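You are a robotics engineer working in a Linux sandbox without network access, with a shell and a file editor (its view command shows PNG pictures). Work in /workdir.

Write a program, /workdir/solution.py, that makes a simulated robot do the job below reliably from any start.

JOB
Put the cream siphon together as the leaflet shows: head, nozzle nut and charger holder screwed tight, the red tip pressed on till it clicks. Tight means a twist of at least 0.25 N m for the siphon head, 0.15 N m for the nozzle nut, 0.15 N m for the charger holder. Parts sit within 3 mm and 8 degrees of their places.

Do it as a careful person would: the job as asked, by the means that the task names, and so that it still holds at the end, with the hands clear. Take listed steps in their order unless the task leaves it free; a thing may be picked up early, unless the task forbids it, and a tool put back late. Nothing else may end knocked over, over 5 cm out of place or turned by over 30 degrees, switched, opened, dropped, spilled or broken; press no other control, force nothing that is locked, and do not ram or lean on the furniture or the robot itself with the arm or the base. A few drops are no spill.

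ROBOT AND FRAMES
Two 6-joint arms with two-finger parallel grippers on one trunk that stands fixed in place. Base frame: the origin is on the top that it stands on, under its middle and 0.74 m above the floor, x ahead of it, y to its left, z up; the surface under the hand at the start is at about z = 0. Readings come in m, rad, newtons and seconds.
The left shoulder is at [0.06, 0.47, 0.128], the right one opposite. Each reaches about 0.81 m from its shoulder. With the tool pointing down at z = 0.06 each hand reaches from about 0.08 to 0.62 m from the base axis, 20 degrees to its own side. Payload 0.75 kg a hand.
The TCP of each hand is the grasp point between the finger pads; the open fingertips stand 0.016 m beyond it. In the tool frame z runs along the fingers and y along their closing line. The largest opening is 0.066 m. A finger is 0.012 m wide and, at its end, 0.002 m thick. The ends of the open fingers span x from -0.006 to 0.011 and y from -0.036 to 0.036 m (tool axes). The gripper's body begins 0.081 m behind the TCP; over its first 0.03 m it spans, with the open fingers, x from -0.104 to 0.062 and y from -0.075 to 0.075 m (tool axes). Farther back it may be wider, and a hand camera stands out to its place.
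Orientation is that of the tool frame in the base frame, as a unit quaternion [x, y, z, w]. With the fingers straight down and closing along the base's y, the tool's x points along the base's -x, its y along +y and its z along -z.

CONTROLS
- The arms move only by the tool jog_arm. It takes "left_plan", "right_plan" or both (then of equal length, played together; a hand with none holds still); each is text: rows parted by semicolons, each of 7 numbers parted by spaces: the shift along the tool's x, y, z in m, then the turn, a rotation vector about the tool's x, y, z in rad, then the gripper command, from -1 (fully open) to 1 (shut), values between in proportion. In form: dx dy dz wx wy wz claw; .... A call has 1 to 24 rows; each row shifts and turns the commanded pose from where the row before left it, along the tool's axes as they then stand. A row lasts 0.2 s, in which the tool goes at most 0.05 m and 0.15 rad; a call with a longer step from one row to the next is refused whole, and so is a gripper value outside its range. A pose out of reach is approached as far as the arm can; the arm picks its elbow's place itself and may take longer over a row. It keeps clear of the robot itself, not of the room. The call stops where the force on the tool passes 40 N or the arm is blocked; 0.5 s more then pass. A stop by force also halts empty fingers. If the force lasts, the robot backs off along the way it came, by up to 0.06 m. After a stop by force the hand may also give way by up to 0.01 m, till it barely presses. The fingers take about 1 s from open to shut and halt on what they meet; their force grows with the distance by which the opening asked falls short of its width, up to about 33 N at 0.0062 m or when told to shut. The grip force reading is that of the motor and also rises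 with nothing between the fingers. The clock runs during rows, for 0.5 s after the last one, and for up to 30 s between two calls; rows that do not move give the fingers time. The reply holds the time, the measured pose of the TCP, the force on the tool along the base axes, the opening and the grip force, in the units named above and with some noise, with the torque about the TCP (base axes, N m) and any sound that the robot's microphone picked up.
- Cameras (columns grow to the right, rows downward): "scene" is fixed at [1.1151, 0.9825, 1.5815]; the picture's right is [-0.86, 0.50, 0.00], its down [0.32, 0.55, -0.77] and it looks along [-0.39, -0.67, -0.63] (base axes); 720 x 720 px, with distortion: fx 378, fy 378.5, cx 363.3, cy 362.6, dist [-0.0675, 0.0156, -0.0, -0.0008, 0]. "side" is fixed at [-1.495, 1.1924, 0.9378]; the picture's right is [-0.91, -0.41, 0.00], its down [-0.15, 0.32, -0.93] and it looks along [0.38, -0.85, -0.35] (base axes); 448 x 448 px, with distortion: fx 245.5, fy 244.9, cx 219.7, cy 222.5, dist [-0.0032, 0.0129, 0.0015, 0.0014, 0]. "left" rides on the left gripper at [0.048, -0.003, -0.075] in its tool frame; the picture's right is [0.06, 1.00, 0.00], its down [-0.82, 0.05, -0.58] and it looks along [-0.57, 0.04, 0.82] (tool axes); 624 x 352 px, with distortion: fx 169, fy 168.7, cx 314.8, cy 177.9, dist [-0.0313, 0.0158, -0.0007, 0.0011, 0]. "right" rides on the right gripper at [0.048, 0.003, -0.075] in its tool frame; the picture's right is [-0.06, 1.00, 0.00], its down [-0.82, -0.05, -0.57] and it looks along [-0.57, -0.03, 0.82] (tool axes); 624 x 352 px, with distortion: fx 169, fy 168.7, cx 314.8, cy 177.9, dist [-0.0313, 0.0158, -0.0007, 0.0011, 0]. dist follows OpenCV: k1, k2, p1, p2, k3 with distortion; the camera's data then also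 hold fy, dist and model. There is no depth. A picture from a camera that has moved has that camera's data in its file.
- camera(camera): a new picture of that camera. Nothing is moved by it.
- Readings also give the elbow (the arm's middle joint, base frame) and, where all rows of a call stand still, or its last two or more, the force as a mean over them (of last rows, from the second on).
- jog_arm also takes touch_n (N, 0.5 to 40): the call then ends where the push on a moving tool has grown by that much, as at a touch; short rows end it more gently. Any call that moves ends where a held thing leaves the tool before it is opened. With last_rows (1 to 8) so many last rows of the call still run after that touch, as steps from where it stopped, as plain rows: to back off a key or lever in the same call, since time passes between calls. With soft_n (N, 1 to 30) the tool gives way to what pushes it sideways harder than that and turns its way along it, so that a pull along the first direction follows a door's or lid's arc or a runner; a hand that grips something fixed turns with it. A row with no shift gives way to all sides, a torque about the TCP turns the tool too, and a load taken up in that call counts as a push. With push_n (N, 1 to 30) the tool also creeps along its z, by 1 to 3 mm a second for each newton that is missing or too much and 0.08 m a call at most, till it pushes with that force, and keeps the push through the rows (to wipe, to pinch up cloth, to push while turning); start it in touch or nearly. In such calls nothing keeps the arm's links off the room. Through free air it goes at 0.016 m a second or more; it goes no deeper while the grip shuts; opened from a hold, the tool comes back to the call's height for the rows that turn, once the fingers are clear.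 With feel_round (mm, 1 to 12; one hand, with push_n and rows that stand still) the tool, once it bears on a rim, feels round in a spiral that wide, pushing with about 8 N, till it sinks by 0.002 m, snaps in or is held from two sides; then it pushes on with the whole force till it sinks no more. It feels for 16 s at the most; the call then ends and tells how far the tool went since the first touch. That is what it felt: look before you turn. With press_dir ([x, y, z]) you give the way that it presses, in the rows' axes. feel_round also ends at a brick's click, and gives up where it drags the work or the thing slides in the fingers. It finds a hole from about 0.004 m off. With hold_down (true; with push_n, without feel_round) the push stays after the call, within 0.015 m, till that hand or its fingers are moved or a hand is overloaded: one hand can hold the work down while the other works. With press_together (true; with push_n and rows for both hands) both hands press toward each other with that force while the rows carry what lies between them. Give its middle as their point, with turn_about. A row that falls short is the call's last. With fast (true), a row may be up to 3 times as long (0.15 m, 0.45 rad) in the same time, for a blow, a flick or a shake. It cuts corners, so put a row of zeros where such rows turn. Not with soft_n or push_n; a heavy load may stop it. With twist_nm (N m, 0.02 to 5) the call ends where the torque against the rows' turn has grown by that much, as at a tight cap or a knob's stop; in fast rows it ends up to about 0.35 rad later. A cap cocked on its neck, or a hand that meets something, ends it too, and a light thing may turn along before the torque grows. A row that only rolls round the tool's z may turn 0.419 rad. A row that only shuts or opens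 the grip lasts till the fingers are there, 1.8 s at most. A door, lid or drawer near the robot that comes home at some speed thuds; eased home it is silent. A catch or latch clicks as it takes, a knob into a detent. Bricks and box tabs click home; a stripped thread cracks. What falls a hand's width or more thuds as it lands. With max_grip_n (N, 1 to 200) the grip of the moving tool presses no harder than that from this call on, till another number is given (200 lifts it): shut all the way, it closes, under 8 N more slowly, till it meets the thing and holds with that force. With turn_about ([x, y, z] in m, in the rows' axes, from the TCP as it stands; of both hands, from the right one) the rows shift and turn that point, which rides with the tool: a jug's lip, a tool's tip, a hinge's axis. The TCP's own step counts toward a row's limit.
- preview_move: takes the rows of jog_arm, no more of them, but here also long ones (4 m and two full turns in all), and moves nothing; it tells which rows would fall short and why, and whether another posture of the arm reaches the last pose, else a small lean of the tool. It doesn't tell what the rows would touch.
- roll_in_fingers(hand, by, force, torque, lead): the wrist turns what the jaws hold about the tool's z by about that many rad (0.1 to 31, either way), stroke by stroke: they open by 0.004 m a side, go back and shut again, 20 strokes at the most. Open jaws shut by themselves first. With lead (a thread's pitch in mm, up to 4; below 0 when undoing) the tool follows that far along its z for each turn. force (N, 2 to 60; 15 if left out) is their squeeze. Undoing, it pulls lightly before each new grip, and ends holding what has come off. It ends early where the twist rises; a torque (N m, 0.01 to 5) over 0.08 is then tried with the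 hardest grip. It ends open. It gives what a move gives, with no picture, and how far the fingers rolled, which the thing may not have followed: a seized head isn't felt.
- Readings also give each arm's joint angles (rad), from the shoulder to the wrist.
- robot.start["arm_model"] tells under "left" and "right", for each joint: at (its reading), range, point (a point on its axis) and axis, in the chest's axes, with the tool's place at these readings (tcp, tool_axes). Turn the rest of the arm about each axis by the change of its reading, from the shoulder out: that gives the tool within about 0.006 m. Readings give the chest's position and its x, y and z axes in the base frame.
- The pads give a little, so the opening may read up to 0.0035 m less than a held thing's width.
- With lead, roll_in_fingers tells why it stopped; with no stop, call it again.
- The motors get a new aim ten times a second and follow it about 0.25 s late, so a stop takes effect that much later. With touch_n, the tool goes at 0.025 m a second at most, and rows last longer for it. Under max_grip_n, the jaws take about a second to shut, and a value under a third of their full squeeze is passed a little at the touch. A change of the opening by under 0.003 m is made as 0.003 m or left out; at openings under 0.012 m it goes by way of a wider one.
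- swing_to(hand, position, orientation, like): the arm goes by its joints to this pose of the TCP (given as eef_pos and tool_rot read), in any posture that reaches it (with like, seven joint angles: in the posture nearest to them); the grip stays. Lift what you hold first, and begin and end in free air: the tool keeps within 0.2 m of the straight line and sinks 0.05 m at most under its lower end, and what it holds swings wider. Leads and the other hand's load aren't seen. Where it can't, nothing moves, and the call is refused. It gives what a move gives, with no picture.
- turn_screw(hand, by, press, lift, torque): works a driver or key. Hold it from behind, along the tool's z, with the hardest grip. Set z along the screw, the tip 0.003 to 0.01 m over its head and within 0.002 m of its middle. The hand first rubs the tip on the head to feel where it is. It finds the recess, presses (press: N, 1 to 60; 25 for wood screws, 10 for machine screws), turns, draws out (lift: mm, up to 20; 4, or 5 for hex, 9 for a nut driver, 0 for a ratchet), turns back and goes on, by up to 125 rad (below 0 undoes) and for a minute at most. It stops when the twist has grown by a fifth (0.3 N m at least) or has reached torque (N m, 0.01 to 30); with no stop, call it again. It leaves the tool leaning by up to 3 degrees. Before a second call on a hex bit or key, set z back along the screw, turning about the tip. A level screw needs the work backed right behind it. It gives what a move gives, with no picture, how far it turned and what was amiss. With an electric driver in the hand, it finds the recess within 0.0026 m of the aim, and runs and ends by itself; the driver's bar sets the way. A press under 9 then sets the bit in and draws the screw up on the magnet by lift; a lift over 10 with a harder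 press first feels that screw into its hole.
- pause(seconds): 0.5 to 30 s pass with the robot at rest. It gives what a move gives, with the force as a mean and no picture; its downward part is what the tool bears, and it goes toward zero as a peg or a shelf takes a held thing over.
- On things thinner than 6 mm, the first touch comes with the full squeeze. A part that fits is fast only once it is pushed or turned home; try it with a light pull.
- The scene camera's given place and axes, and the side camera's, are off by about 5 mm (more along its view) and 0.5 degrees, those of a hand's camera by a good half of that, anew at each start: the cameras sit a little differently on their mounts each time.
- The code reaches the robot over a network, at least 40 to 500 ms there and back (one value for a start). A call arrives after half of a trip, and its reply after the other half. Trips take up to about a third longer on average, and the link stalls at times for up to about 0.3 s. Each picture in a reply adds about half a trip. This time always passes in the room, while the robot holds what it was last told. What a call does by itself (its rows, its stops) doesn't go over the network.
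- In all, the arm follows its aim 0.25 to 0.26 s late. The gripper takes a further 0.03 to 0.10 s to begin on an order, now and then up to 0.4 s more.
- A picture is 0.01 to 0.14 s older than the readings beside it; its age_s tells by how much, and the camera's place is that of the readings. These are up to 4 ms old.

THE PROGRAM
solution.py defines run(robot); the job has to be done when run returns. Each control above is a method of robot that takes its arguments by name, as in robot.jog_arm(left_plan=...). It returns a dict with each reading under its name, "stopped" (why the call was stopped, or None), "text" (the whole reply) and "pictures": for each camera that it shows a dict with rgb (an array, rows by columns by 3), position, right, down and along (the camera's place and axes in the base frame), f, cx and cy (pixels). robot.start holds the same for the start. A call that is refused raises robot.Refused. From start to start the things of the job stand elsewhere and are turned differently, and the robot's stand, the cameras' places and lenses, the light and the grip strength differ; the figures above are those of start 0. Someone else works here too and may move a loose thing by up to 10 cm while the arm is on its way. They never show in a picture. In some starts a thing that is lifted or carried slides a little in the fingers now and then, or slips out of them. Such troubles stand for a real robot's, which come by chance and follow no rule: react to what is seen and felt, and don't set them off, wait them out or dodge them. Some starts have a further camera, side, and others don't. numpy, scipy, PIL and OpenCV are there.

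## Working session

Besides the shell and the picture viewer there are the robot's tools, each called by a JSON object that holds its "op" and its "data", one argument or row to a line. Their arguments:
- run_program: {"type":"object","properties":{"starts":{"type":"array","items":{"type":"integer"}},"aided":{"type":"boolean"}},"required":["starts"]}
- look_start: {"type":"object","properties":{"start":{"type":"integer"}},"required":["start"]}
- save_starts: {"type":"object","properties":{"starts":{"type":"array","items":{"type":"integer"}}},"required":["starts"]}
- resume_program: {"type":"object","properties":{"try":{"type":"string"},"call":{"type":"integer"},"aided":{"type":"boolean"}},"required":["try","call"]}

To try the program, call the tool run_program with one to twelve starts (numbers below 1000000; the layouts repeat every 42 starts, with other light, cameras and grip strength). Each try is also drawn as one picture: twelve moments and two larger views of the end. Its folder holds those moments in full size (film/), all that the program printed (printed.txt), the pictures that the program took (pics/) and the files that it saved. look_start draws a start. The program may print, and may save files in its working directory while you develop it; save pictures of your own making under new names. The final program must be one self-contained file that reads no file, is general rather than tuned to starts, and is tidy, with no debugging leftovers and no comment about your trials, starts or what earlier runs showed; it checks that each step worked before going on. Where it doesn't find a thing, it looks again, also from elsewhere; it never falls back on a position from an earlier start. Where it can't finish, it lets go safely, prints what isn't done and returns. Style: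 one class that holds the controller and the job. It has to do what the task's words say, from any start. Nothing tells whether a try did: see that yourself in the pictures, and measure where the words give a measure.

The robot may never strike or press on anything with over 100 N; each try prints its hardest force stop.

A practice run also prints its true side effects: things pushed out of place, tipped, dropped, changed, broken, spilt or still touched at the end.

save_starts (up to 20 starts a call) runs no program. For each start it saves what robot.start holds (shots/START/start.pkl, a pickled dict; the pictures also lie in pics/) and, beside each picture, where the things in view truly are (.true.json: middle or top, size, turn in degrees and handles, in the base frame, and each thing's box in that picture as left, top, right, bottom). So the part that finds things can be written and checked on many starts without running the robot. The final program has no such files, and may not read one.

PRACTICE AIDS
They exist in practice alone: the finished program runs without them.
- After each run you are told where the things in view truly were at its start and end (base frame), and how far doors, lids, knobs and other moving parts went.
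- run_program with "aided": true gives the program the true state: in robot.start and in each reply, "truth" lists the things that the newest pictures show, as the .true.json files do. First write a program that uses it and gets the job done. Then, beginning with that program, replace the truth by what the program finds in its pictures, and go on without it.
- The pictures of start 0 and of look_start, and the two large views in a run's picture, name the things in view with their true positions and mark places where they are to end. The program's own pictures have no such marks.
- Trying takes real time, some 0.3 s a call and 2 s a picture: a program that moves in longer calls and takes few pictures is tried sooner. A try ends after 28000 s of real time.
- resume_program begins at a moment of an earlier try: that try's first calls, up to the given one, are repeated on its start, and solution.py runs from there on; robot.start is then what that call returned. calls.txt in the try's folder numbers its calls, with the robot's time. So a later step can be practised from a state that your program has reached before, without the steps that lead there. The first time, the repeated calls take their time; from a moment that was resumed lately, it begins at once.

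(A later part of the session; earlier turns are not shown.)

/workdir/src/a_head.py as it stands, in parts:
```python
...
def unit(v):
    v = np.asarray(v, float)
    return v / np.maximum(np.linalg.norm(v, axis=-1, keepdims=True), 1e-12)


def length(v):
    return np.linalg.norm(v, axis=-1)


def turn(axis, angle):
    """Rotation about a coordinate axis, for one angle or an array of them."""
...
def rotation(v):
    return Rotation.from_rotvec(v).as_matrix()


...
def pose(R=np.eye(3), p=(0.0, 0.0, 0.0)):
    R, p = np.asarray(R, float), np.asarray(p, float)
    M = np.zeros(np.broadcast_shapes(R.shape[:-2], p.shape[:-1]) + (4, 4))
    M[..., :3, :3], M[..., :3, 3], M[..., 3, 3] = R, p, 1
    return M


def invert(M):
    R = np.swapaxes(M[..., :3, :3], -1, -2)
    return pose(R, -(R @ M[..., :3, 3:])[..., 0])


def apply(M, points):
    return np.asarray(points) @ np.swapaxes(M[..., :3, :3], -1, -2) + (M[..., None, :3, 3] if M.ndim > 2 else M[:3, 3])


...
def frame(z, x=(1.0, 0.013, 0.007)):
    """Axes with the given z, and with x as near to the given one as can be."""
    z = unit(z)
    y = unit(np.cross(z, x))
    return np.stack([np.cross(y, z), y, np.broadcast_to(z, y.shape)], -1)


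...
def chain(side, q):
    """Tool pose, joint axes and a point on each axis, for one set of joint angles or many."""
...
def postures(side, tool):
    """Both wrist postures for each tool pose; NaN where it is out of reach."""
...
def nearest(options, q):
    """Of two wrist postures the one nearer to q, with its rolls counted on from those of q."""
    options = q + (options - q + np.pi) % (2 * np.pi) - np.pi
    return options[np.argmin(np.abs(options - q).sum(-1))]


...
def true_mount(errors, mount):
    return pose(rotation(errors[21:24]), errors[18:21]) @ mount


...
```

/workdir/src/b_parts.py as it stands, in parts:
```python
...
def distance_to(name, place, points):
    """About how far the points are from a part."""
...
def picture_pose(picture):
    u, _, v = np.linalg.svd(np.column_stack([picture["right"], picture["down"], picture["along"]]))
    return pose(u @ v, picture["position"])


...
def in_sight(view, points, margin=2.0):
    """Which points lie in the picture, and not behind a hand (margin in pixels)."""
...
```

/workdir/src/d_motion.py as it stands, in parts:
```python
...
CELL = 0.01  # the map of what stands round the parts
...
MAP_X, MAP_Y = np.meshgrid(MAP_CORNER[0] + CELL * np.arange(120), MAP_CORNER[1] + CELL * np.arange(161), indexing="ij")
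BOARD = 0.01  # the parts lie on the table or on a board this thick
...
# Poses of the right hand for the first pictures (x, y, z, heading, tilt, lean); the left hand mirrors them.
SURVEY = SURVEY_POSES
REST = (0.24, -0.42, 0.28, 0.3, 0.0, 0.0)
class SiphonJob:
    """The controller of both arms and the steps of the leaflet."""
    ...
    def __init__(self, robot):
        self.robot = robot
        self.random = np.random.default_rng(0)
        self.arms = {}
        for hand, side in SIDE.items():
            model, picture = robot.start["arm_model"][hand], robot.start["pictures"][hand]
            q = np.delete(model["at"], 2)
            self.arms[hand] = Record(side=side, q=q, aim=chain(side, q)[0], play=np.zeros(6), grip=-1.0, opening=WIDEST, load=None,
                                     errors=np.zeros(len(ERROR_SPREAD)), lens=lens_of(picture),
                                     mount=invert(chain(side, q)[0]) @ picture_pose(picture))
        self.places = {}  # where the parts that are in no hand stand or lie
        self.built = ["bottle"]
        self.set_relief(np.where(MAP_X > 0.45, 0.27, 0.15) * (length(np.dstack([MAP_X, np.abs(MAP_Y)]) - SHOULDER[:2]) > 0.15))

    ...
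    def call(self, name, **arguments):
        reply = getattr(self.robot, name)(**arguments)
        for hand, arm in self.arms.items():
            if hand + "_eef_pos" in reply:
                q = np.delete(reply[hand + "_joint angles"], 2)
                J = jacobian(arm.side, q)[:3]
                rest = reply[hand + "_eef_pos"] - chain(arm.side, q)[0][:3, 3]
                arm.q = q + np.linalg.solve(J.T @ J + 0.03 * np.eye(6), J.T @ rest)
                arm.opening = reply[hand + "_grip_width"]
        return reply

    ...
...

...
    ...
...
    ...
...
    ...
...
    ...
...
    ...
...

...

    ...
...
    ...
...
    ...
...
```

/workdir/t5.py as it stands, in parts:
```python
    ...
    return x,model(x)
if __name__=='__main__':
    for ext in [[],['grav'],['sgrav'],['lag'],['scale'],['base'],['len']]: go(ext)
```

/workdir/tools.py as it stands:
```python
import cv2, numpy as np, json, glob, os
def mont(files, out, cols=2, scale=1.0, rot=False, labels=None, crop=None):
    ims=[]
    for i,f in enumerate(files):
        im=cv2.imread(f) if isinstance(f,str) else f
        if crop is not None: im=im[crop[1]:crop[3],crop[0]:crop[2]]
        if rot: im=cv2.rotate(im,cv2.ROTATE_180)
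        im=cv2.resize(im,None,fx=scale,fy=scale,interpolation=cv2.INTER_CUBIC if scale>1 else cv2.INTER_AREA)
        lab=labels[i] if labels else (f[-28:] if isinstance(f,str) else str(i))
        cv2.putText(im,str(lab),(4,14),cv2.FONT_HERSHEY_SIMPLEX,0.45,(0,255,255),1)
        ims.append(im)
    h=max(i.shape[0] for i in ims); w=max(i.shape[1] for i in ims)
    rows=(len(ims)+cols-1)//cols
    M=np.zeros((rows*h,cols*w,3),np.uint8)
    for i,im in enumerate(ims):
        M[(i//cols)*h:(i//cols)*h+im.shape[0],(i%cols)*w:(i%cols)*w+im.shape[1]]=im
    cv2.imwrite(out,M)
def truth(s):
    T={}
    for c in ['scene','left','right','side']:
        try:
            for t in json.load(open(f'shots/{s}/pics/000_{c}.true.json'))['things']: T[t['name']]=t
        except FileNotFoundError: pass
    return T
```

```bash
            raise self.Trouble(f"the {hand} hand cannot reach on")
        return self.follow(hand, path, grip, **options)

    def settle(self, hand, goal, within=0.0005, point=PAD, rise=0.001, tries=6):
        """Brings a point of the tool to its goal in small corrections, judged by the readings."""
        arm = self.arms[hand]
        for _ in range(tries):
            tool = self.tool(hand)
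            miss, askew = apply(goal, point) - apply(tool, point), rotvec(goal[:3, :3] @ tool[:3, :3].T)
            if length(miss[:2]) < within and abs(miss[2]) < max(rise, within) and length(askew) < 0.03:
                return True
            weights = np.array([1 / 0.0001, 1 / 0.0001, 1 / 0.0003, 1 / 0.01, 1 / 0.01, 1 / 0.01])
            J = jacobian(arm.side, arm.q + arm.errors[:6], point) * weights[:, None]
            change = np.linalg.solve(J.T @ J + np.diag((PLAY + 0.003) ** 2 / 0.0001 ** 2), J.T @ (np.r_[miss, askew] * weights))
            self.follow(hand, [arm.q + change])
        return False

    def set_grip(self, hand, opening=None, **options):
        """Opens the fingers that far, or shuts them."""
        arm = self.arms[hand]
        grip = 1.0 if opening is None else float(np.clip(1 - 2 * opening / WIDEST, -1, 1))
        return self.send(hand, [arm.aim], grip, **options)

    # ------------------------------------------------------------ keeping clear

    def set_relief(self, heights):
        """Makes the distance map from the heights of what stands on the table, and from the robot's trunk."""
        z = CELL * np.arange(50)
        trunk = np.hypot(MAP_X[..., None] + 0.25 * (z - 0.1).clip(0), MAP_Y[..., None]) < np.where(z < 0.1, 0.05, 0.03)
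        self.relief = heights
        self.field = np.float32(CELL * (ndimage.distance_transform_edt(~(trunk | (z < heights[..., None]))) - 0.5))

    def balls(self, hand, q, opening=None, load=None):
        """Centres and radii of the balls that cover the hand, what it holds, and the arm."""
        arm = self.arms[hand]
        own = hand_balls(arm.opening if opening is None else opening)
        load = load or arm.load
        if load:
            held = part_balls(load.name)
            own = np.vstack([own, np.column_stack([apply(load.place, held[:, :3]), held[:, 3]])])
        tool, _, pivots = chain(arm.side, np.atleast_2d(q) + arm.errors[:6])
        shares = np.linspace(0, 1, 7)[:-1, None]
        links = [pivots[:, [a]] * (1 - s) + pivots[:, [b]] * s for a, b, s in ((2, 3, shares), (2, 0, shares[:3]))]
        centres = apply(foot_pose(arm.side, arm.errors), np.concatenate([apply(tool, own[:, :3]), *links], 1))
        return centres, np.r_[own[:, 3], np.full(9, 0.045)]

    def clearance(self, hand, q, opening=None, load=None, skip=(), floor=BOARD, alone=False):
        """For each set of readings the least distance of the arm from things, the table and the other arm."""
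        centres, radii = self.balls(hand, q, opening, load)
        cells = np.moveaxis((centres - MAP_CORNER) / CELL, -1, 0)
        room = ndimage.map_coordinates(self.field, cells, order=1, mode="nearest")
        low = np.full(len(radii), BOARD)
        low[:2 * len(FINGER_BALLS)] = low[len(hand_balls(0)):-9] = floor
        room = np.minimum(room, centres[..., 2] - low)
        for name, place in self.places.items():
            if name not in skip:
                room = np.minimum(room, distance_to(name.rstrip("0123456789"), place, centres))
        if not alone:
            (others,), sizes = self.balls(OTHER[hand], self.arms[OTHER[hand]].q)
            squares = (centres ** 2).sum(-1)[..., None] + (others ** 2).sum(-1) - 2 * centres @ others.T
            room = np.minimum(room, (np.sqrt(squares.clip(0)) - sizes).min(-1))
        return (room - radii).min(1)

    def reachable(self, hand, tools, spare=0.1):
        """The easier wrist posture for each pose, and what it costs in travel and strain; infinite where there is none."""
        arm = self.arms[hand]
        q = self.angles(hand, tools)
        fine = ((q > LOWEST + spare) & (q < HIGHEST - spare)).all(-1) & (q[..., 2] > 0.6) & (np.abs(q[..., 4]) > 0.25)
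        fine &= (np.abs(q[..., 3]) < 2.0) & (np.abs(q[..., 0] - 1) < 1.7)
        strain = 3 * (1.0 - q[..., 2]).clip(0) + 0.3 * q[..., 3] ** 2 + 2 * (0.6 - np.abs(q[..., 4])).clip(0)
        cost = np.where(fine, 0.1 * length((q - arm.q) * TRAVEL) + strain, np.inf)
        best = cost.argmin(-1)
        return q[np.arange(len(q)), best], cost.min(-1)

    def plan(self, hand, goal, skip=()):
        """Corners of a free way through joint space to the goal, or None."""
        arm = self.arms[hand]
        ends = np.array([arm.q, goal])
        room = self.clearance(hand, ends, skip=skip)

        def free(a, b):
            q = np.linspace(a, b, int(length((b - a) * TRAVEL) / 0.05) + 3)
            needed = (room - 0.002 + 0.04 * length((q[:, None] - ends) * TRAVEL)).min(1).clip(max=MARGIN)
            return (self.clearance(hand, q, skip=skip) > needed).all()

        if free(*ends):
            return [goal]
        tools = true_tool(arm.side, arm.errors, ends)
        nodes = [*ends, self.rest_angles(hand)]
        for end, tool in zip(ends, tools):
            lifts = [z * UP - back * tool[:3, 2] for z in (0, 0.04, 0.09, 0.16) for back in (0, 0.05, 0.11) if z + back]
            nodes += [nearest(options, end) for options in self.angles(hand, shifted(tool, np.array(lifts)))]
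            nodes += list(end - np.outer((0.12, 0.25, 0.45), (0, 1, 0, 0, 0, 0)))
        shares = self.random.random((70, 1))
        nodes += list(ends[0] * shares + ends[1] * (1 - shares) + self.random.normal((0, -0.3, 0, 0, 0, 0), (0.3, 0.25, 0.3, 0.3, 0.4, 0.5), (70, 6)))
        extra = np.array(nodes[2:])
        extra = extra[((extra > LOWEST + 0.08) & (extra < HIGHEST - 0.08)).all(1) & (extra[:, 2] > 0.55)]
        nodes = np.vstack([ends, extra[self.clearance(hand, extra, skip=skip) > min(MARGIN, room.min() + 0.004)]])
        costs, checked = length((nodes[:, None] - nodes) * TRAVEL) + 0.15, set()
        costs[0, 1] = costs[1, 0] = np.inf
        for _ in range(300):
            before = csgraph.dijkstra(costs, indices=1, return_predecessors=True)[1]
            if before[0] < 0:
                return None
            way = [0]
            while way[-1] != 1:
                way.append(before[way[-1]])
            for a, b in zip(way, way[1:]):
                if (a, b) not in checked and not free(nodes[a], nodes[b]):
                    costs[a, b] = costs[b, a] = np.inf
                    break
                checked.add((a, b))
            else:
                return list(nodes[way[1:]])
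        return None

    def travel(self, hand, goal, corners=None, skip=()):
        """Goes to the readings by a free way."""
        arm = self.arms[hand]
        corners = corners or self.plan(hand, goal, skip)
        if corners is None:
            raise self.Trouble(f"no free way for the {hand} arm")
        path = []
        for a, b in zip([arm.q, *corners], corners):
            tools = chain(arm.side, np.linspace(a, b, 12))[0]
            steps = invert(tools[:-1]) @ tools[1:]
            count = int(11 * max(length(steps[:, :3, 3]).max() / 0.042, length(rotvec(steps[:, :3, :3])).max() / 0.135) * (1.3 if arm.load else 1)) + 1
            path += list(a + np.outer(np.r_[0.35, np.arange(1, count), count - 0.35, count] / count, b - a))
        if self.follow(hand, path)["stopped"]:
            raise self.Trouble(f"the {hand} arm met something on its way")
        if np.abs(arm.q - goal).max() > 0.15:
            self.swing(hand, goal)

    def swing(self, hand, q):
        """Sets the commanded pose anew, to that of these joint angles."""
        arm = self.arms[hand]
        aim = chain(arm.side, q)[0]
        try:
            self.call("swing_to", hand=hand, position=aim[:3, 3].tolist(), orientation=Rotation.from_matrix(aim[:3, :3]).as_quat().tolist(),
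                      like=np.insert(q, 2, 0.0).tolist())
            arm.aim = aim
        except self.robot.Refused:
            if np.abs(arm.q - q).max() > 0.15:
                raise self.Trouble(f"the {hand} arm is not in the posture that was planned")

    def posed(self, hand, x, y, z, heading, tilt, lean):
        """The readings for a pose given for the right hand; mirrored for the left."""
        mirror = -SIDE[hand]
        return self.angles(hand, pose(pointing(mirror * heading, tilt, mirror * lean), (x, mirror * y, z)))[0]

    def rest_angles(self, hand):
        return self.posed(hand, *REST)

    def rest(self, hand):
        if np.abs(self.arms[hand].q - self.rest_angles(hand)).max() > 0.1:
            self.travel(hand, self.rest_angles(hand))

    # ------------------------------------------------------------ seeing

    def view_from(self, hand, picture=None, q=None):
        """What goes with a picture of this hand: the true place of its camera, and the hands in its way."""
        arm = self.arms[hand]
        view = Record(hand=hand, lens=arm.lens, readings={h: a.q for h, a in self.arms.items()},
                      hulls={h: hand_hulls(a.opening + 0.002 * bool(a.load), h != hand) for h, a in self.arms.items()})
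        if picture:
            arm.q = nearest(postures(arm.side, picture_pose(picture) @ invert(arm.mount)), arm.q)
            view.rgb = np.ascontiguousarray(picture["rgb"], np.uint8)
            view.smooth = cv2.GaussianBlur(255 * (np.float32(view.rgb) / 255) ** 0.75, (0, 0), 0.6)
        view.readings[hand] = arm.q if q is None else q
        return self.place_view(view)

    def place_view(self, view):
        tools = {h: true_tool(a.side, a.errors, view.readings[h]) for h, a in self.arms.items()}
        arm = self.arms[view.hand]
        view.camera = tools[view.hand] @ true_mount(arm.errors, arm.mount)
        view.hands = [(invert(tools[h]), view.hulls[h]) for h in (view.hand, OTHER[view.hand])]
        return view

    def look(self, hand):
        return self.view_from(hand, self.call("camera", camera=hand)["pictures"][hand])

    def survey(self):
        """Pictures of the whole table from both hands."""
        views = []
        for hand in self.arms:
            self.rest(OTHER[hand])
            for spot in SURVEY:
                self.travel(hand, self.posed(hand, *spot))
                views.append(self.look(hand))
        self.rest(hand)
        return views

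    def calibrate(self, views):
        """Finds the errors of both arms from the pictures, and returns the points of the room that are well fixed."""
        readings = np.array([view.readings[view.hand] for view in views])
        hands = np.array([view.hand for view in views])

        def cameras_of(errors):
            cameras = np.zeros((len(views), 4, 4))
            for (hand, arm), own in zip(self.arms.items(), errors.reshape(2, -1)):
                cameras[hands == hand] = true_tool(arm.side, own, readings[hands == hand]) @ true_mount(own, arm.mount)
            return cameras

        picture, track, rays = tracks(views)
        errors, points, scatter, miss = adjust_bundle(cameras_of, np.tile(ERROR_SPREAD, 2), picture, track, rays, views[0].lens.focal[0])
        for arm, own in zip(self.arms.values(), errors.reshape(2, -1)):
            arm.errors = own
        for view in views:
            self.place_view(view)
        self.note("calibrated", len(points), np.median(miss), np.bincount(picture, miss < 1))
        return points[(scatter < 0.01) & (np.bincount(track, miss < 1.0) >= 3)]

EOF
cd /workdir; cat > design.py <<'EOF'
import numpy as np
exec(open('src/a_head.py').read())
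from dev import MOUNT
np.set_printoptions(precision=2,suppress=True,linewidth=170)
rng=np.random.default_rng(0); side=-1; mount=MOUNT['right']; n=len(ERROR_SPREAD)
def J_of(q,cam=True):
    f=lambda e:true_tool(side,e,q)@(true_mount(e,mount) if cam else np.eye(4))
    C=f(np.zeros(n)); J=np.zeros((6,n))
    for j in range(n):
        D=f(1e-6*np.eye(n)[j]); J[:3,j]=(D[:3,3]-C[:3,3])/1e-6; J[3:,j]=rotvec(D[:3,:3]@C[:3,:3].T)/1e-6
    G=np.zeros((6,7)); G[:3,:3]=np.eye(3); G[:3,3:6]=-skew(C[:3,3]); G[3:,3:6]=np.eye(3); G[:3,6]=C[:3,3]
    return J,G,C
pool=[]
gx,gy=np.meshgrid(np.linspace(0.08,0.5,8),np.linspace(-0.42,0.15,10)); W=np.c_[gx.ravel(),gy.ravel(),0*gx.ravel()]
while len(pool)<900:
    s=np.round([rng.uniform(0.1,0.36),rng.uniform(-0.45,0.05),rng.uniform(0.21,0.32),rng.uniform(-1.6,2.8),rng.uniform(-0.4,1.0),rng.uniform(-0.7,0.7)],2); s[3:]=np.round(s[3:],1)
    M=pose(pointing(*s[3:]),s[:3]); q=postures(side,M)[0]
    if np.isnan(q).any() or (q<LOWEST+0.2).any() or (q>HIGHEST-0.2).any() or q[2]<0.75 or abs(q[3])>1.3 or q[4]<0.5 or abs(q[5])>2.0: continue
    B=hand_balls(0.066); c=apply(M,B[:,:3])
    if (c[:,2]-B[:,3]).min()<0.195 or (c[:,0]+B[:,3]).max()>0.42 or (length(c[:,:2])-B[:,3]).min()<0.07: continue
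    J,G,C=J_of(q); L=(W-C[:3,3])@C[:3,:3]; uv=L[:,:2]/L[:,2:].clip(1e-3)
    cover=((np.abs(uv[:,0])<1.6)&(uv[:,1]>-1)&((uv[:,1]<-0.1)|((np.abs(uv[:,0])<0.35)&(uv[:,1]<1)))).mean()
    if cover<0.4: continue
    A=np.c_[J,G]/np.array([.0007]*3+[.0015]*3)[:,None]; pool.append((s,q,A.T@A,cover))
test=[]
while len(test)<60:
    lo=len(test)%2; p=[rng.uniform(0.1,0.45),rng.uniform(-0.4,0.05),0.03] if lo else [rng.uniform(0.12,0.28),rng.uniform(-0.1,0.05),rng.uniform(0.1,0.25)]
    q=postures(side,pose(pointing(rng.uniform(-1,3),rng.uniform(-0.5,1.2)),p))[0]
    if np.isnan(q).any() or abs(q[3])>1.5: continue
    J,G,C=J_of(q,False); J2,G2,C2=J_of(q); d=C[:3,3]-C2[:3,3]
    test.append(np.c_[J2[:3]-skew(d)@J2[3:]-J[:3],np.zeros((3,7))]); test.append(np.c_[J,G][:3]); test.append(np.c_[J[3:],np.zeros((3,7))]*0.1)
Tm=np.vstack(test); Q=Tm.T@Tm/20
H0=np.diag(np.r_[ERROR_SPREAD,[.01]*3,[.03]*3,.02]**-2)
sel=[]
def cost(H): return np.trace(Q@np.linalg.inv(H))
for it in range(10+30):
    if len(sel)==10: sel.pop(0)
    H=H0+sum((pool[i][2] for i in sel),0*H0)
    c=[np.log(cost(H+p[2]))-0.12*p[3]+sum(0.05*np.exp(-(length(p[0][:2]-pool[i][0][:2])/0.08)**2) for i in sel) for p in pool]; sel.append(int(np.argmin(c)))
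H=H0+sum(pool[i][2] for i in sel); print(np.sqrt(cost(H))*1000, np.sqrt(np.diag(np.linalg.inv(H)))*1000)
from itertools import permutations
qs=[pool[i][1] for i in sel]; r=postures(side,pose(pointing(0.3),(0.24,-0.42,0.28)))[0]
best=None
for k in range(200):
    o=list(rng.permutation(10)); L=lambda o:length(np.diff([r]+[qs[i] for i in o]+[r],axis=0)*TRAVEL).sum()
    imp=True
    while imp:
        imp=False
        for a in range(9):
            for b in range(a+2,11):
                o2=o[:a]+o[a:b][::-1]+o[b:]
                if L(o2)<L(o)-1e-9: o=o2; imp=True
    if best is None or L(o)<best[0]: best=(L(o),o)
print(best[0])
for i in best[1]: print(tuple(float(v) for v in pool[sel[i]][0]),qs[i],round(pool[sel[i]][3],2))
EOF
python design.py
```

```text
2.0447610904987066 [15.66  1.54  6.15  0.74  1.13  5.03  0.    0.18  1.55  2.21  2.09  4.54  1.98  1.96  1.96  2.96  2.98  0.    0.33  0.26  0.52  0.53  0.58  4.95  7.34  2.25  2.55  3.16
  3.16 15.66  1.8 ]
15.146433569939878
(0.34, -0.4, 0.31, 0.8, 0.6, -0.2) [ 0.1  -0.59  1.96  0.22  1.19 -0.65] 0.56
(0.22, -0.45, 0.22, 1.4, 0.6, 0.1) [-0.53 -0.57  2.24  0.53  1.78 -1.93] 0.92
(0.12, -0.39, 0.32, 2.7, -0.0, -0.3) [ 0.65 -0.95  1.96  0.14  1.86 -1.99] 0.7
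(0.1, -0.32, 0.24, 1.4, 0.7, -0.1) [ 1.62 -1.19  2.43 -0.26  1.24  0.26] 0.75
(0.1, -0.2, 0.26, 0.4, 0.7, 0.3) [ 1.86 -0.62  2.19 -0.67  1.2   1.48] 0.76
(0.22, -0.28, 0.23, 1.5, -0.4, -0.6) [ 1.37 -0.29  2.03 -0.65  1.69 -0.23] 0.75
(0.34, -0.24, 0.29, 2.8, -0.3, 0.3) [ 0.89  0.13  1.26 -0.4   1.92 -1.97] 0.6
(0.25, -0.0, 0.22, 2.6, -0.4, -0.2) [ 1.35  0.47  1.   -0.44  1.6  -1.32] 0.55
(0.1, -0.07, 0.23, -0.2, -0.4, -0.3) [1.3  0.36 1.15 0.39 1.95 1.52] 0.5
(0.24, -0.13, 0.3, -0.6, -0.3, 0.2) [ 0.93 -0.04  1.42  0.3   1.57  1.59] 0.79
```

```bash
cd /workdir; python - <<'EOF'
s=open('src/d_motion.py').read()
s=s.replace("SURVEY = SURVEY_POSES","""SURVEY = [(0.33, -0.40, 0.29, 0.8, 0.6, -0.2), (0.22, -0.45, 0.22, 1.4, 0.6, 0.1), (0.14, -0.36, 0.30, 2.5, 0.0, -0.3),
          (0.12, -0.30, 0.24, 1.4, 0.7, -0.1), (0.14, -0.20, 0.26, 0.4, 0.7, 0.3), (0.22, -0.28, 0.23, 1.5, -0.4, -0.6),
          (0.31, -0.24, 0.28, 2.8, -0.3, 0.3), (0.25, 0.00, 0.22, 2.6, -0.3, -0.2), (0.13, -0.07, 0.23, -0.2, -0.2, -0.3),
          (0.24, -0.13, 0.28, -0.6, -0.2, 0.2), (0.29, -0.14, 0.22, 0.1, 0.3, 0.0)]""")
s=s.replace("""        self.relief = heights
        self.field = np.float32(CELL * (ndimage.distance_transform_edt(~(trunk | (z < heights[..., None]))) - 0.5))""","""        feet = np.hypot(MAP_X - SHOULDER[0], np.abs(MAP_Y) - SHOULDER[1])[..., None] < np.where(z < 0.03, 0.11, 0.075) * (z < 0.15)
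        self.field = np.float32(CELL * (ndimage.distance_transform_edt(~(trunk | feet | (z < heights[..., None]))) - 0.5))""")
s=s.replace("""self.set_relief(np.where(MAP_X > 0.45, 0.27, 0.15) * (length(np.dstack([MAP_X, np.abs(MAP_Y)]) - SHOULDER[:2]) > 0.15))""","""self.set_relief(np.where(MAP_X > 0.47, 0.27, 0.15))""")
open('src/d_motion.py','w').write(s)
EOF
cat > src/e_see.py <<'EOF'
    def map_room(self, points):
        """Takes what stands higher than the board, and is no part, for an obstacle."""
        points = points[(points[:, 2] > 0.04) & (points[:, 2] < 0.3)]
        for name, place in self.places.items():
            points = points[distance_to(name.rstrip("0123456789"), place, points) > 0.025]
        for hand in self.arms:
            (centres,), radii = self.balls(hand, self.rest_angles(hand))
            points = points[(length(points[:, None] - centres) - radii).min(1) > 0.03]
        points = points[(length(points[:, :2]) > 0.1) & (length(np.abs(points[:, :2]) - SHOULDER[:2]) > 0.15)]
        points = points[cKDTree(points).query_ball_point(points, 0.04, return_length=True) >= 3]
        heights = np.zeros(MAP_X.shape)
        for x, y, z in points:
            near = np.hypot(MAP_X - x, MAP_Y - y) < 0.02
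            heights[near] = np.maximum(heights[near], z + 0.01)
        self.set_relief(ndimage.grey_closing(heights, 9))
        self.note("relief", len(points))

    def vantage(self, hand, marks, near, heights, unlike=(), skip=(), room=0.025):
        """Readings from which the hand's camera sees the marks, from about that near and from another side than before."""
        arm, n = self.arms[hand], 4000
        middle = marks.mean(0)
        rise, bearing = self.random.uniform(*heights, n), self.random.uniform(-np.pi, np.pi, n)
        away = np.column_stack([np.cos(rise) * np.cos(bearing), np.cos(rise) * np.sin(bearing), np.sin(rise)])
        far = near * self.random.uniform(1, 2.2, n)
        aside = self.random.uniform((-0.5, -0.7), (0.5, 0.45), (n, 2))
        cameras = frame(-away, np.cross(-away, UP)) @ turn(2, self.random.uniform(-np.pi, np.pi, n))
        cameras = cameras @ np.swapaxes(frame(np.column_stack([aside, np.ones(n)])), 1, 2)
        tools = pose(cameras, middle + away * far[:, None]) @ invert(true_mount(arm.errors, arm.mount))
        q, cost = self.reachable(hand, tools)
        cost += 2.5 * np.log(far / near) + 0.3 * length(aside)
        for eye in unlike:
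            cost += 2.0 * np.abs(away @ unit(eye - middle)) ** 4
        order = np.argsort(cost)[:np.isfinite(cost).sum()]
        for batch in np.array_split(order, len(order) // 40 + 1):
            for i in batch[self.clearance(hand, q[batch], floor=BOARD + 0.02) > room] if len(batch) else ():
                view = self.view_from(hand, q=q[i])
                hidden = ~in_sight(view, marks, margin=6)
                for name, place in self.places.items():
                    if name not in skip:
                        line = middle + np.outer(np.linspace(0, 1, 40), view.camera[:3, 3] - middle)
                        hidden |= distance_to(name.rstrip("0123456789"), place, line).min() < 0.008
                corners = not hidden.any() and self.plan(hand, q[i])
                if corners:
                    return corners
        return None

    def look_at(self, hand, marks, near, heights, unlike=(), skip=()):
        corners = self.vantage(hand, marks, near, heights, unlike, skip)
        if corners is None:
            return None
        self.travel(hand, corners[-1], corners)
        return self.look(hand)

EOF
cat > src/z_end.py <<'EOF'
    def note(self, *words):
        pass


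def run(robot):
    SiphonJob(robot).run()
EOF
cat > build.sh <<'EOF'
#!/bin/bash
cd /workdir; cat src/[a-z]_*.py > siphon.py; python -c "import siphon"
EOF
chmod +x build.sh; ./build.sh
cat > harness.py <<'EOF'
"""development harness: logging, checkpoints, truth"""
import os; os.environ.setdefault('OMP_NUM_THREADS','1'); os.environ.setdefault('OPENBLAS_NUM_THREADS','1')
import pickle, time, traceback, copy
from siphon import *
import siphon
cv2.setNumThreads(1)
np.set_printoptions(precision=4,suppress=True,linewidth=200)
NAMES={'siphon bottle':'bottle','head gasket':'gasket','valve piston':'piston','gas charger':'charger','siphon head':'head','nozzle nut':'nut','charger holder':'holder','tulip tip':'tip'}
def fmt(w):
    if isinstance(w,(float,np.floating)): return '%.4g'%w
    return str(w)
def light(view):
    return Record(**{k:v for k,v in vars(view).items() if k not in ('smooth','tints')})
def load_view(path):
    v=pickle.load(open(path,'rb')); return revive(v)
def revive(v):
    if hasattr(siphon,'develop'): siphon.develop(v)
    else: v.smooth=cv2.GaussianBlur(255*(np.float32(v.rgb)/255)**0.75,(0,0),0.6)
    return v
def truth_place(t):
    """rough pose from the practice truth"""
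    n=NAMES[t['name']]; c=np.array(t['centre']); tilt=np.radians(t['tilt']); yaw=np.radians(t['yaw'])
    if t['tilt']<45:
        R=turn(2,yaw+np.pi)
        if n=='head': c=c-R[:,0]*0.010
    else: R=frame([np.cos(yaw),np.sin(yaw),0],UP)
    return pose(R,c-R[:,2]*HEIGHT[n]/2-[0.002,0,0])
class Dev(SiphonJob):
    def __init__(s,robot,resume=None):
        if resume:
            s.__dict__.update(pickle.load(open(resume,'rb'))); s.robot=robot
        else:
            s.ncall=0; s.truth={t['name']:t for t in robot.start.get('truth',[])}; s.tag=''; s.now=0
            super().__init__(robot)
        s.out=open('log.txt','w'); s.calls=[]; s.t0=time.time(); os.makedirs('views',exist_ok=True)
    def note(s,*w):
        s.out.write('[%d %.0fs cpu%.0f] '%(s.ncall,s.now,time.process_time())+' '.join(fmt(x) for x in w)+'\n'); s.out.flush()
    def call(s,name,**k):
        aims={h:a.aim.copy() for h,a in s.arms.items()}
        s.ncall+=1
        r=super().call(name,**k)
        s.now=r.get('time',s.now); s.reply=r if name!='camera' else getattr(s,'reply',None)
        for t in r.get('truth',[]) or []: s.truth[t['name']]=t
        s.calls.append((s.ncall,name,k,{a:b for a,b in r.items() if a!='pictures'},aims,{h:(a.q.copy(),a.play.copy()) for h,a in s.arms.items()}))
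        if r.get('stopped'): s.note('STOPPED',name,r['stopped'][:150])
        for line in r.get('text','').split('\n'):
            if any(w in line.lower() for w in ('sound','click','heard','thud','crack')): s.note('SOUND',line)
        return r
    def look(s,hand):
        v=super().look(hand); v.n=s.ncall; v.tag=s.tag; v.truth=copy.deepcopy(s.truth); v.places=dict(s.places)
        pickle.dump(light(v),open('views/%04d.pkl'%s.ncall,'wb')); return v
    def checkpoint(s,name):
        d={k:v for k,v in s.__dict__.items() if k not in ('robot','out','calls','t0')}
        pickle.dump(d,open('cp_%s.pkl'%name,'wb')); s.note('CHECKPOINT',name,s.ncall); s.save()
    def save(s): pickle.dump(s.calls,open('calls.pkl','wb'))
    def guarded(s,f):
        try: f()
        except Exception: s.note(traceback.format_exc()); print(traceback.format_exc()[-600:])
        finally: s.save(); s.note('END wall',time.time()-s.t0)
EOF
cat > solution.py <<'EOF'
import sys; sys.path.insert(0,'/workdir')
from harness import *
def run(robot):
    j=Dev(robot)
    def job():
        j.tag='survey'; views=j.survey(); points=j.calibrate(views)
        for h,a in j.arms.items(): j.note(h,(a.errors*1000).round(1))
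        j.places={NAMES[n]:truth_place(t) for n,t in j.truth.items() if n in NAMES}
        j.map_room(points); j.points=points; j.checkpoint('survey')
        for name,place in sorted(j.places.items(),key=lambda a:a[1][1,3]):
            hand='right' if place[1,3]<0.0 else 'left'; j.rest(OTHER[hand]); j.tag=name; eyes=[]
            marks=apply(place,np.array([(0,0,0),(0,0,HEIGHT[name])]))
            for k in range(3):
                v=j.look_at(hand,marks,0.10+HEIGHT[name]*0.6,(0.5,1.2),eyes,skip=[name])
                j.note(name,hand,v is not None and (v.camera[:3,3]-marks.mean(0)))
                if v: eyes.append(v.camera[:3,3])
        j.rest('left'); j.rest('right'); j.checkpoint('looked')
    j.guarded(job)
EOF
cat > fake.py <<'EOF'
"""a kinematic stand-in for the robot, to catch slips in the code without a run"""
from harness import *
class Fake:
    class Refused(Exception): pass
    def __init__(s,n=0):
        from tools import truth
        s.start=pickle.load(open(f'/workdir/shots/{n}/start.pkl','rb')); s.start['truth']=list(truth(n).values())
        s.q={h:np.delete(s.start['arm_model'][h]['at'],2) for h in SIDE}; s.M={h:chain(SIDE[h],s.q[h])[0] for h in SIDE}; s.w={h:0.066 for h in SIDE}; s.t=0
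        s.mount={h:invert(s.M[h])@picture_pose(s.start['pictures'][h]) for h in SIDE}
    def reply(s):
        r={'stopped':None,'text':'','time':s.t}
        for h in SIDE: r.update({h+'_eef_pos':s.M[h][:3,3].tolist(),h+'_joint angles':np.insert(s.q[h],2,0).tolist(),h+'_grip_width':s.w[h],h+'_ft_force':[0,0,0],h+'_moment':[0,0,0]})
        return r
    def jog_arm(s,**k):
        for h in SIDE:
            for row in k.get(h+'_plan','').split(';'):
                if not row: continue
                v=np.array(row.split(),float); assert length(v[:3])<=0.05 and length(v[3:6])<=0.15
                s.M[h]=s.M[h]@pose(rotation(v[3:6]),v[:3]); q=nearest(postures(SIDE[h],s.M[h]),s.q[h]); assert not np.isnan(q).any(); s.q[h]=q; s.w[h]=0.033*(1-v[6]); s.t+=0.2
        s.t+=0.7; return s.reply()
    def camera(s,camera):
        p=dict(s.start['pictures'][camera]); C=s.M[camera]@s.mount[camera]; p.update(position=C[:3,3],right=C[:3,0],down=C[:3,1],along=C[:3,2]); return {'pictures':{camera:p}}
if __name__=='__main__':
    import solution,sys
    r=Fake(int(sys.argv[1])); os.makedirs('/tmp/fake',exist_ok=True); os.chdir('/tmp/fake')
    Dev.calibrate=lambda s,v:np.array([[0.6,0,0.1]]*3)
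    solution.run(r); print(open('log.txt').read())
EOF
python fake.py 0
```

```text
[47 77s cpu1] left [0. 0. 0. 0. 0. 0. 0. 0. 0. 0. 0. 0. 0. 0. 0. 0. 0. 0. 0. 0. 0. 0. 0. 0.]
[47 77s cpu1] right [0. 0. 0. 0. 0. 0. 0. 0. 0. 0. 0. 0. 0. 0. 0. 0. 0. 0. 0. 0. 0. 0. 0. 0.]
[47 77s cpu1] relief 3
[47 77s cpu1] CHECKPOINT survey 47
[49 81s cpu1] charger right [ 0.0274 -0.0722  0.1097]
[51 85s cpu1] charger right [0.1102 0.0457 0.0854]
[54 93s cpu1] charger right [-0.0291  0.0882  0.1131]
[57 100s cpu1] nut right [-0.0243 -0.0596  0.1118]
[60 108s cpu1] nut right [-0.0517  0.0727  0.0866]
[63 118s cpu1] nut right [ 0.0981 -0.0377  0.0879]
[65 120s cpu1] tip right [ 0.0574 -0.0018  0.1273]
[68 128s cpu1] tip right [-0.0652  0.0313  0.1008]
[70 131s cpu1] tip right [-0.0321 -0.0863  0.1242]
[72 136s cpu1] holder right [ 0.0662 -0.0065  0.1295]
[74 141s cpu1] holder right [-0.0718 -0.0625  0.1385]
[76 145s cpu1] holder right [ 0.1023 -0.0884  0.0749]
[79 154s cpu2] head left [-0.0502 -0.0267  0.1208]
[82 160s cpu2] head left [0.01   0.1025 0.1142]
[84 165s cpu2] head left [ 0.0271 -0.0857  0.1478]
[87 174s cpu2] bottle left [-0.1402 -0.0148  0.1269]
[90 182s cpu2] bottle left [0.0784 0.1171 0.112 ]
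[92 187s cpu2] bottle left [-0.0977  0.1188  0.1081]
[94 191s cpu2] piston left [ 0.0214 -0.0449  0.1217]
[97 198s cpu2] piston left [-0.0545  0.0453  0.1062]
[99 201s cpu2] piston left [0.0506 0.1181 0.106 ]
[101 206s cpu2] gasket left [-0.0503  0.0099  0.1154]
[104 212s cpu2] gasket left [0.0715 0.039  0.0906]
[107 220s cpu2] gasket left [-0.0616 -0.0679  0.1045]
[108 224s cpu2] CHECKPOINT looked 108
[108 224s cpu2] END wall 1.847
```

{"op": "run_program", "data": {
  "starts": [0,1,2,3],
  "aided": true
}}

```text
start 0: the program ran to its end; ended at 272 s after 108 calls; force stops 0; side effects: none; picture: runs/007_start0/film.png
truly, at the start (base frame, m): siphon bottle middle [0.345, 0.006, 0.08], turned 127.0 degrees; head gasket middle [0.459, 0.153, 0.016], turned -120.0 degrees; valve piston middle [0.177, 0.066, 0.013], turned 128.0 degrees; gas charger middle [0.367, -0.209, 0.042], turned -59.0 degrees; siphon head middle [0.236, 0.008, 0.033], turned -165.0 degrees; nozzle nut middle [0.22, -0.08, 0.022], turned -169.0 degrees; charger holder middle [0.347, -0.087, 0.024], turned -78.0 degrees; tulip tip middle [0.17, -0.073, 0.019], turned -107.0 degrees; siphon parts board middle [0.302, -0.035, 0.014], turned -106.0 degrees; siphon leaflet middle [0.597, -0.032, 0.133], turned -100.0 degrees
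truly, at the end (base frame, m): siphon bottle middle [0.345, 0.006, 0.08], turned 127.0 degrees; head gasket middle [0.459, 0.153, 0.016], turned -120.0 degrees; valve piston middle [0.177, 0.066, 0.013], turned 128.0 degrees; gas charger middle [0.367, -0.209, 0.042], turned -59.0 degrees; siphon head middle [0.236, 0.008, 0.033], turned -165.0 degrees; nozzle nut middle [0.209, -0.18, 0.021], turned 154.0 degrees; charger holder middle [0.347, -0.091, 0.023], turned -81.0 degrees; tulip tip middle [0.166, -0.072, 0.019], turned 175.0 degrees; green staff t-shirt middle [0.458, 0.451, 0.04], its own corners (two of the hem, then the upper outer ends) [[0.504, 0.334, 0.002], [0.343, 0.486, 0.002], [0.345, 0.468, 0.019], [0.51, 0.444, 0.001]], the middle of its top edge [0.395, 0.518, 0.011], 14% lying open
truly, parts that move: grounds drawer slides from 0 (shut) to 75 (open) mm: 0 at the start, 0 to 0 on the way, 0 at the end

start 1: the program ran to its end; ended at 233 s after 108 calls; force stops 0; side effects: none; picture: runs/007_start1/film.png
truly, at the start (base frame, m): siphon bottle middle [0.384, 0.072, 0.08], turned -73.0 degrees; head gasket middle [0.178, 0.285, 0.011], turned -144.0 degrees; valve piston middle [0.209, 0.176, 0.023], turned -135.0 degrees; gas charger middle [0.517, -0.172, 0.042], turned 103.0 degrees; siphon head middle [0.227, 0.064, 0.033], turned -158.0 degrees; nozzle nut middle [0.293, 0.003, 0.021], turned 155.0 degrees; charger holder middle [0.357, -0.126, 0.023], turned 51.0 degrees; tulip tip middle [0.24, 0.187, 0.019], turned 103.0 degrees; siphon parts board middle [0.35, 0.045, 0.014], turned -82.0 degrees; siphon leaflet middle [0.606, 0.084, 0.133], turned -82.0 degrees; green staff t-shirt middle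 [0.354, 0.501, 0.04], its own corners (two of the hem, then the upper outer ends) [[0.431, 0.402, 0.002], [0.233, 0.501, 0.002], [0.241, 0.485, 0.019], [0.406, 0.509, 0.001]], the middle of its top edge [0.274, 0.547, 0.011], 14% lying open
truly, at the end (base frame, m): siphon bottle middle [0.384, 0.072, 0.08], turned -73.0 degrees; head gasket middle [0.178, 0.285, 0.011], turned -144.0 degrees; valve piston middle [0.209, 0.176, 0.023], turned -135.0 degrees; gas charger middle [0.517, -0.172, 0.042], turned 103.0 degrees; siphon head middle [0.227, 0.064, 0.033], turned -158.0 degrees; nozzle nut middle [0.281, 0.085, 0.021], turned 148.0 degrees; charger holder middle [0.357, -0.126, 0.023], turned 51.0 degrees; tulip tip middle [0.24, 0.187, 0.019], turned 103.0 degrees; green staff t-shirt middle [0.354, 0.501, 0.04], its own corners (two of the hem, then the upper outer ends) [[0.431, 0.402, 0.002], [0.233, 0.501, 0.002], [0.241, 0.485, 0.019], [0.406, 0.509, 0.001]], the middle of its top edge [0.274, 0.547, 0.011], 14% lying open

start 2: the program ran to its end; ended at 265 s after 110 calls; force stops 0; side effects: none; picture: runs/007_start2/film.png
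truly, at the start (base frame, m): siphon bottle middle [0.283, -0.013, 0.08], turned -62.0 degrees; head gasket middle [0.149, -0.022, 0.016], turned -52.0 degrees; valve piston middle [0.125, -0.119, 0.023], turned 52.0 degrees; gas charger middle [0.211, -0.162, 0.042], turned 150.0 degrees; siphon head middle [0.314, 0.164, 0.033], turned 117.0 degrees; charger holder middle [0.332, -0.196, 0.024], turned 43.0 degrees; tulip tip middle [0.091, -0.11, 0.019], turned -156.0 degrees; siphon parts board middle [0.234, -0.043, 0.014], turned -97.0 degrees; siphon leaflet middle [0.517, -0.065, 0.133], turned -99.0 degrees; green staff t-shirt middle [0.37, 0.395, 0.04], its own corners (two of the hem, then the upper outer ends) [[0.419, 0.279, 0.002], [0.255, 0.428, 0.002], [0.258, 0.41, 0.019], [0.423, 0.389, 0.001]], the middle of its top edge [0.307, 0.461, 0.011], 14% lying open
truly, at the end (base frame, m): siphon bottle middle [0.283, -0.013, 0.08], turned -62.0 degrees; head gasket middle [0.196, -0.054, 0.016], turned -52.0 degrees; valve piston middle [0.125, -0.119, 0.023], turned 52.0 degrees; gas charger middle [0.211, -0.162, 0.042], turned 150.0 degrees; siphon head middle [0.314, 0.164, 0.033], turned 117.0 degrees; nozzle nut middle [0.043, -0.274, 0.017], turned -180.0 degrees; charger holder middle [0.334, -0.194, 0.023], turned 39.0 degrees; tulip tip middle [0.092, -0.112, 0.018], turned -87.0 degrees; green staff t-shirt middle [0.37, 0.395, 0.04], its own corners (two of the hem, then the upper outer ends) [[0.419, 0.279, 0.002], [0.255, 0.428, 0.002], [0.258, 0.41, 0.019], [0.423, 0.389, 0.001]], the middle of its top edge [0.307, 0.461, 0.011], 14% lying open

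start 3: the program ran to its end; ended at 243 s after 104 calls; force stops 0; side effects: none; picture: runs/007_start3/film.png
truly, at the start (base frame, m): siphon bottle middle [0.376, -0.114, 0.08], turned 14.0 degrees; head gasket middle [0.183, 0.063, 0.016], turned -107.0 degrees; valve piston middle [0.119, -0.141, 0.023], turned -97.0 degrees; gas charger middle [0.253, -0.24, 0.042], turned 90.0 degrees; siphon head middle [0.395, 0.21, 0.033], turned -112.0 degrees; nozzle nut middle [0.177, -0.063, 0.021], turned -11.0 degrees; charger holder middle [0.34, -0.222, 0.023], turned -5.0 degrees; tulip tip middle [0.104, -0.21, 0.019], turned -112.0 degrees; siphon parts board middle [0.297, -0.016, 0.014], turned -107.0 degrees; siphon leaflet middle [0.562, -0.092, 0.133], turned -104.0 degrees
truly, at the end (base frame, m): siphon bottle middle [0.376, -0.114, 0.08], turned 14.0 degrees; head gasket middle [0.183, 0.063, 0.016], turned -107.0 degrees; valve piston middle [0.119, -0.141, 0.023], turned -97.0 degrees; gas charger middle [0.253, -0.24, 0.042], turned 90.0 degrees; siphon head middle [0.395, 0.21, 0.033], turned -112.0 degrees; nozzle nut middle [0.177, -0.063, 0.021], turned -11.0 degrees; charger holder middle [0.34, -0.222, 0.023], turned -5.0 degrees; tulip tip middle [0.104, -0.21, 0.019], turned -112.0 degrees; green staff t-shirt middle [0.462, 0.397, 0.04], its own corners (two of the hem, then the upper outer ends) [[0.499, 0.277, 0.002], [0.35, 0.441, 0.002], [0.352, 0.423, 0.019], [0.514, 0.387, 0.001]], the middle of its top edge [0.405, 0.469, 0.011], 14% lying open
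```

```bash
cd /workdir; for s in 0 1 2 3; do echo == $s; cut -c1-250 runs/007_start$s/log.txt | grep -v "right \[\|left \[" ; grep "errors\|^\[4. .*\(left\|right\) \[" runs/007_start$s/log.txt | head -2; done; grep -h "right\|left" runs/007_start0/log.txt | head -30
```

```text
== 0
[47 94s cpu8] calibrated 198 0.2554 [30.  6. 12. 26. 53. 30.  0. 15. 35. 41. 49. 29.  4. 17. 50. 26. 32.  2. 10. 28. 55. 52.]
[47 94s cpu8] relief 59
[47 94s cpu8] CHECKPOINT survey 47
[108 272s cpu11] CHECKPOINT looked 108
[108 272s cpu12] END wall 260.9
[47 94s cpu8] left [-4.2 -5.5 -4.8  8.6 21.5 10.9  0.  -0.   1.3 -0.1 -2.4  3.7  0.1 -0.   0.9 -1.3  4.6  0.   1.1  2.3  5.9 -2.4  0.8 -0.2]
[47 94s cpu8] right [ 18.8   6.6  -9.  -50.9   7.  -53.5   0.    0.2   1.7  -1.9  -3.6  -2.6  -0.1   0.   -0.9  -0.6  -4.6   0.    0.5   3.    0.1   0.7   3.7  -1.1]
== 1
[47 79s cpu10] calibrated 195 0.2119 [30.  2.  8. 33. 34. 34.  3. 13. 32. 69. 87. 21.  7. 15. 20. 46. 30.  1. 17. 24. 35. 55.]
[47 79s cpu10] relief 78
[47 79s cpu10] CHECKPOINT survey 47
[108 233s cpu13] CHECKPOINT looked 108
[108 233s cpu13] END wall 241.5
[47 79s cpu10] left [ 18.9  -7.1   0.6 -53.5 -12.   -1.    0.   -0.3  -1.3  -0.5  -3.1  -1.3  -0.1  -0.   -1.2   2.9   0.3  -0.    4.7  -1.2   0.1  -1.3   1.5   0. ]
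[47 79s cpu10] right [-6.7 -4.8 -2.  12.4  1.9  9.5  0.  -0.2 -0.9 -1.   0.3 -2.5  0.1  0.   1.2 -0.4 -0.4 -0.  -1.8 -2.2  3.4  3.4  1.3  0.2]
== 2
[47 86s cpu9] calibrated 215 0.2575 [ 6. 15. 34. 33. 42. 40. 13. 30. 37. 55. 46. 19.  3. 20. 45. 36. 32. 22.  7. 40. 53. 53.]
[47 86s cpu9] relief 85
[47 86s cpu9] CHECKPOINT survey 47
[110 265s cpu14] CHECKPOINT looked 110
[110 265s cpu14] END wall 265.9
[47 86s cpu9] left [ 10.8  -8.9 -20.1  10.9 -48.4   6.   -0.   -0.4   0.7   2.3  -6.9   4.5  -0.1  -0.   -1.8   2.6   2.3  -0.   -3.2   3.3   2.4  -1.9  -9.3  -0.1]
[47 86s cpu9] right [-19.9  -8.1   1.7  -1.    1.3 -11.4  -0.    0.4  -0.   -0.1   1.3   0.2   0.1   0.    1.8   1.3  -2.3  -0.   -0.9  -1.4  -3.3  -2.    1.   -0.2]
== 3
[47 87s cpu9] calibrated 193 0.2509 [20.  6. 25. 20. 46. 43.  3. 14. 31. 35. 33. 34.  6. 10. 41. 28. 32.  5. 13. 25. 57. 54.]
[47 87s cpu9] relief 60
[47 87s cpu9] CHECKPOINT survey 47
[104 243s cpu13] CHECKPOINT looked 104
[104 243s cpu13] END wall 258.6
[47 87s cpu9] left [ -9.8  -1.1 -13.7  16.   21.6 -25.9   0.    0.1   1.4   0.2  -1.3   0.6  -0.    1.4  -0.9   0.7   2.8   0.   -2.7   0.8  -0.6   0.4  -0.8   0.5]
[47 87s cpu9] right [-18.8   4.   13.7  62.1 -13.7  12.    0.   -0.1  -2.9  -2.9   1.5  -1.4   0.   -1.4   0.9   1.2  -2.8  -0.    3.7   0.1  -1.1  -0.6  -3.4   0.2]
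[47 94s cpu8] left [-4.2 -5.5 -4.8  8.6 21.5 10.9  0.  -0.   1.3 -0.1 -2.4  3.7  0.1 -0.   0.9 -1.3  4.6  0.   1.1  2.3  5.9 -2.4  0.8 -0.2]
[47 94s cpu8] right [ 18.8   6.6  -9.  -50.9   7.  -53.5   0.    0.2   1.7  -1.9  -3.6  -2.6  -0.1   0.   -0.9  -0.6  -4.6   0.    0.5   3.    0.1   0.7   3.7  -1.1]
[49 104s cpu9] charger right [-0.066   0.0422  0.1189]
[52 113s cpu9] charger right [ 0.0692 -0.0209  0.1254]
[54 118s cpu9] charger right [-0.0073 -0.1364  0.0894]
[56 122s cpu9] nut right [-0.0221 -0.063   0.0991]
[59 131s cpu9] nut right [-0.0043  0.0561  0.1177]
[62 142s cpu9] nut right [ 0.0979 -0.0348  0.0935]
[64 145s cpu9] tip right [ 0.0567 -0.0007  0.1141]
[67 154s cpu9] tip right [-0.0639  0.0333  0.1109]
[69 158s cpu9] tip right [-0.0327 -0.0845  0.1199]
[71 162s cpu10] holder right [-0.0391 -0.0631  0.1319]
[73 168s cpu10] holder right [ 0.1116 -0.0201  0.1057]
[75 173s cpu10] holder right [-0.0775  0.1121  0.1584]
[79 186s cpu10] head left [-0.0216  0.0475  0.1175]
[81 192s cpu10] head left [-0.0197 -0.0949  0.1211]
[83 198s cpu10] head left [0.0267 0.0576 0.1035]
[85 203s cpu10] bottle left [-0.0483  0.1511  0.0916]
[87 209s cpu11] bottle left [-0.0954 -0.0566  0.1464]
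[90 218s cpu11] bottle left [0.1207 0.076  0.1529]
[92 223s cpu11] piston left [ 0.0711 -0.0253  0.1158]
[95 233s cpu11] piston left [-0.0901 -0.0199  0.0976]
[98 241s cpu11] piston left [0.0472 0.0798 0.0752]
[101 249s cpu11] gasket left [-0.075  -0.0135  0.0988]
[104 258s cpu11] gasket left [0.0571 0.0235 0.1161]
[107 268s cpu11] gasket left [-0.0311 -0.0599  0.0869]
```

```bash
cd /workdir; python -c "
from tools import *
import glob
f=sorted(glob.glob('runs/007_start2/pics/*.png'))[4:]
f=[x for x in f if '000_' not in x]
mont(f[:22],'v/a.png',cols=4,scale=0.75,rot=True,labels=[x[-13:] for x in f])
"
```

```text
(no output)
```

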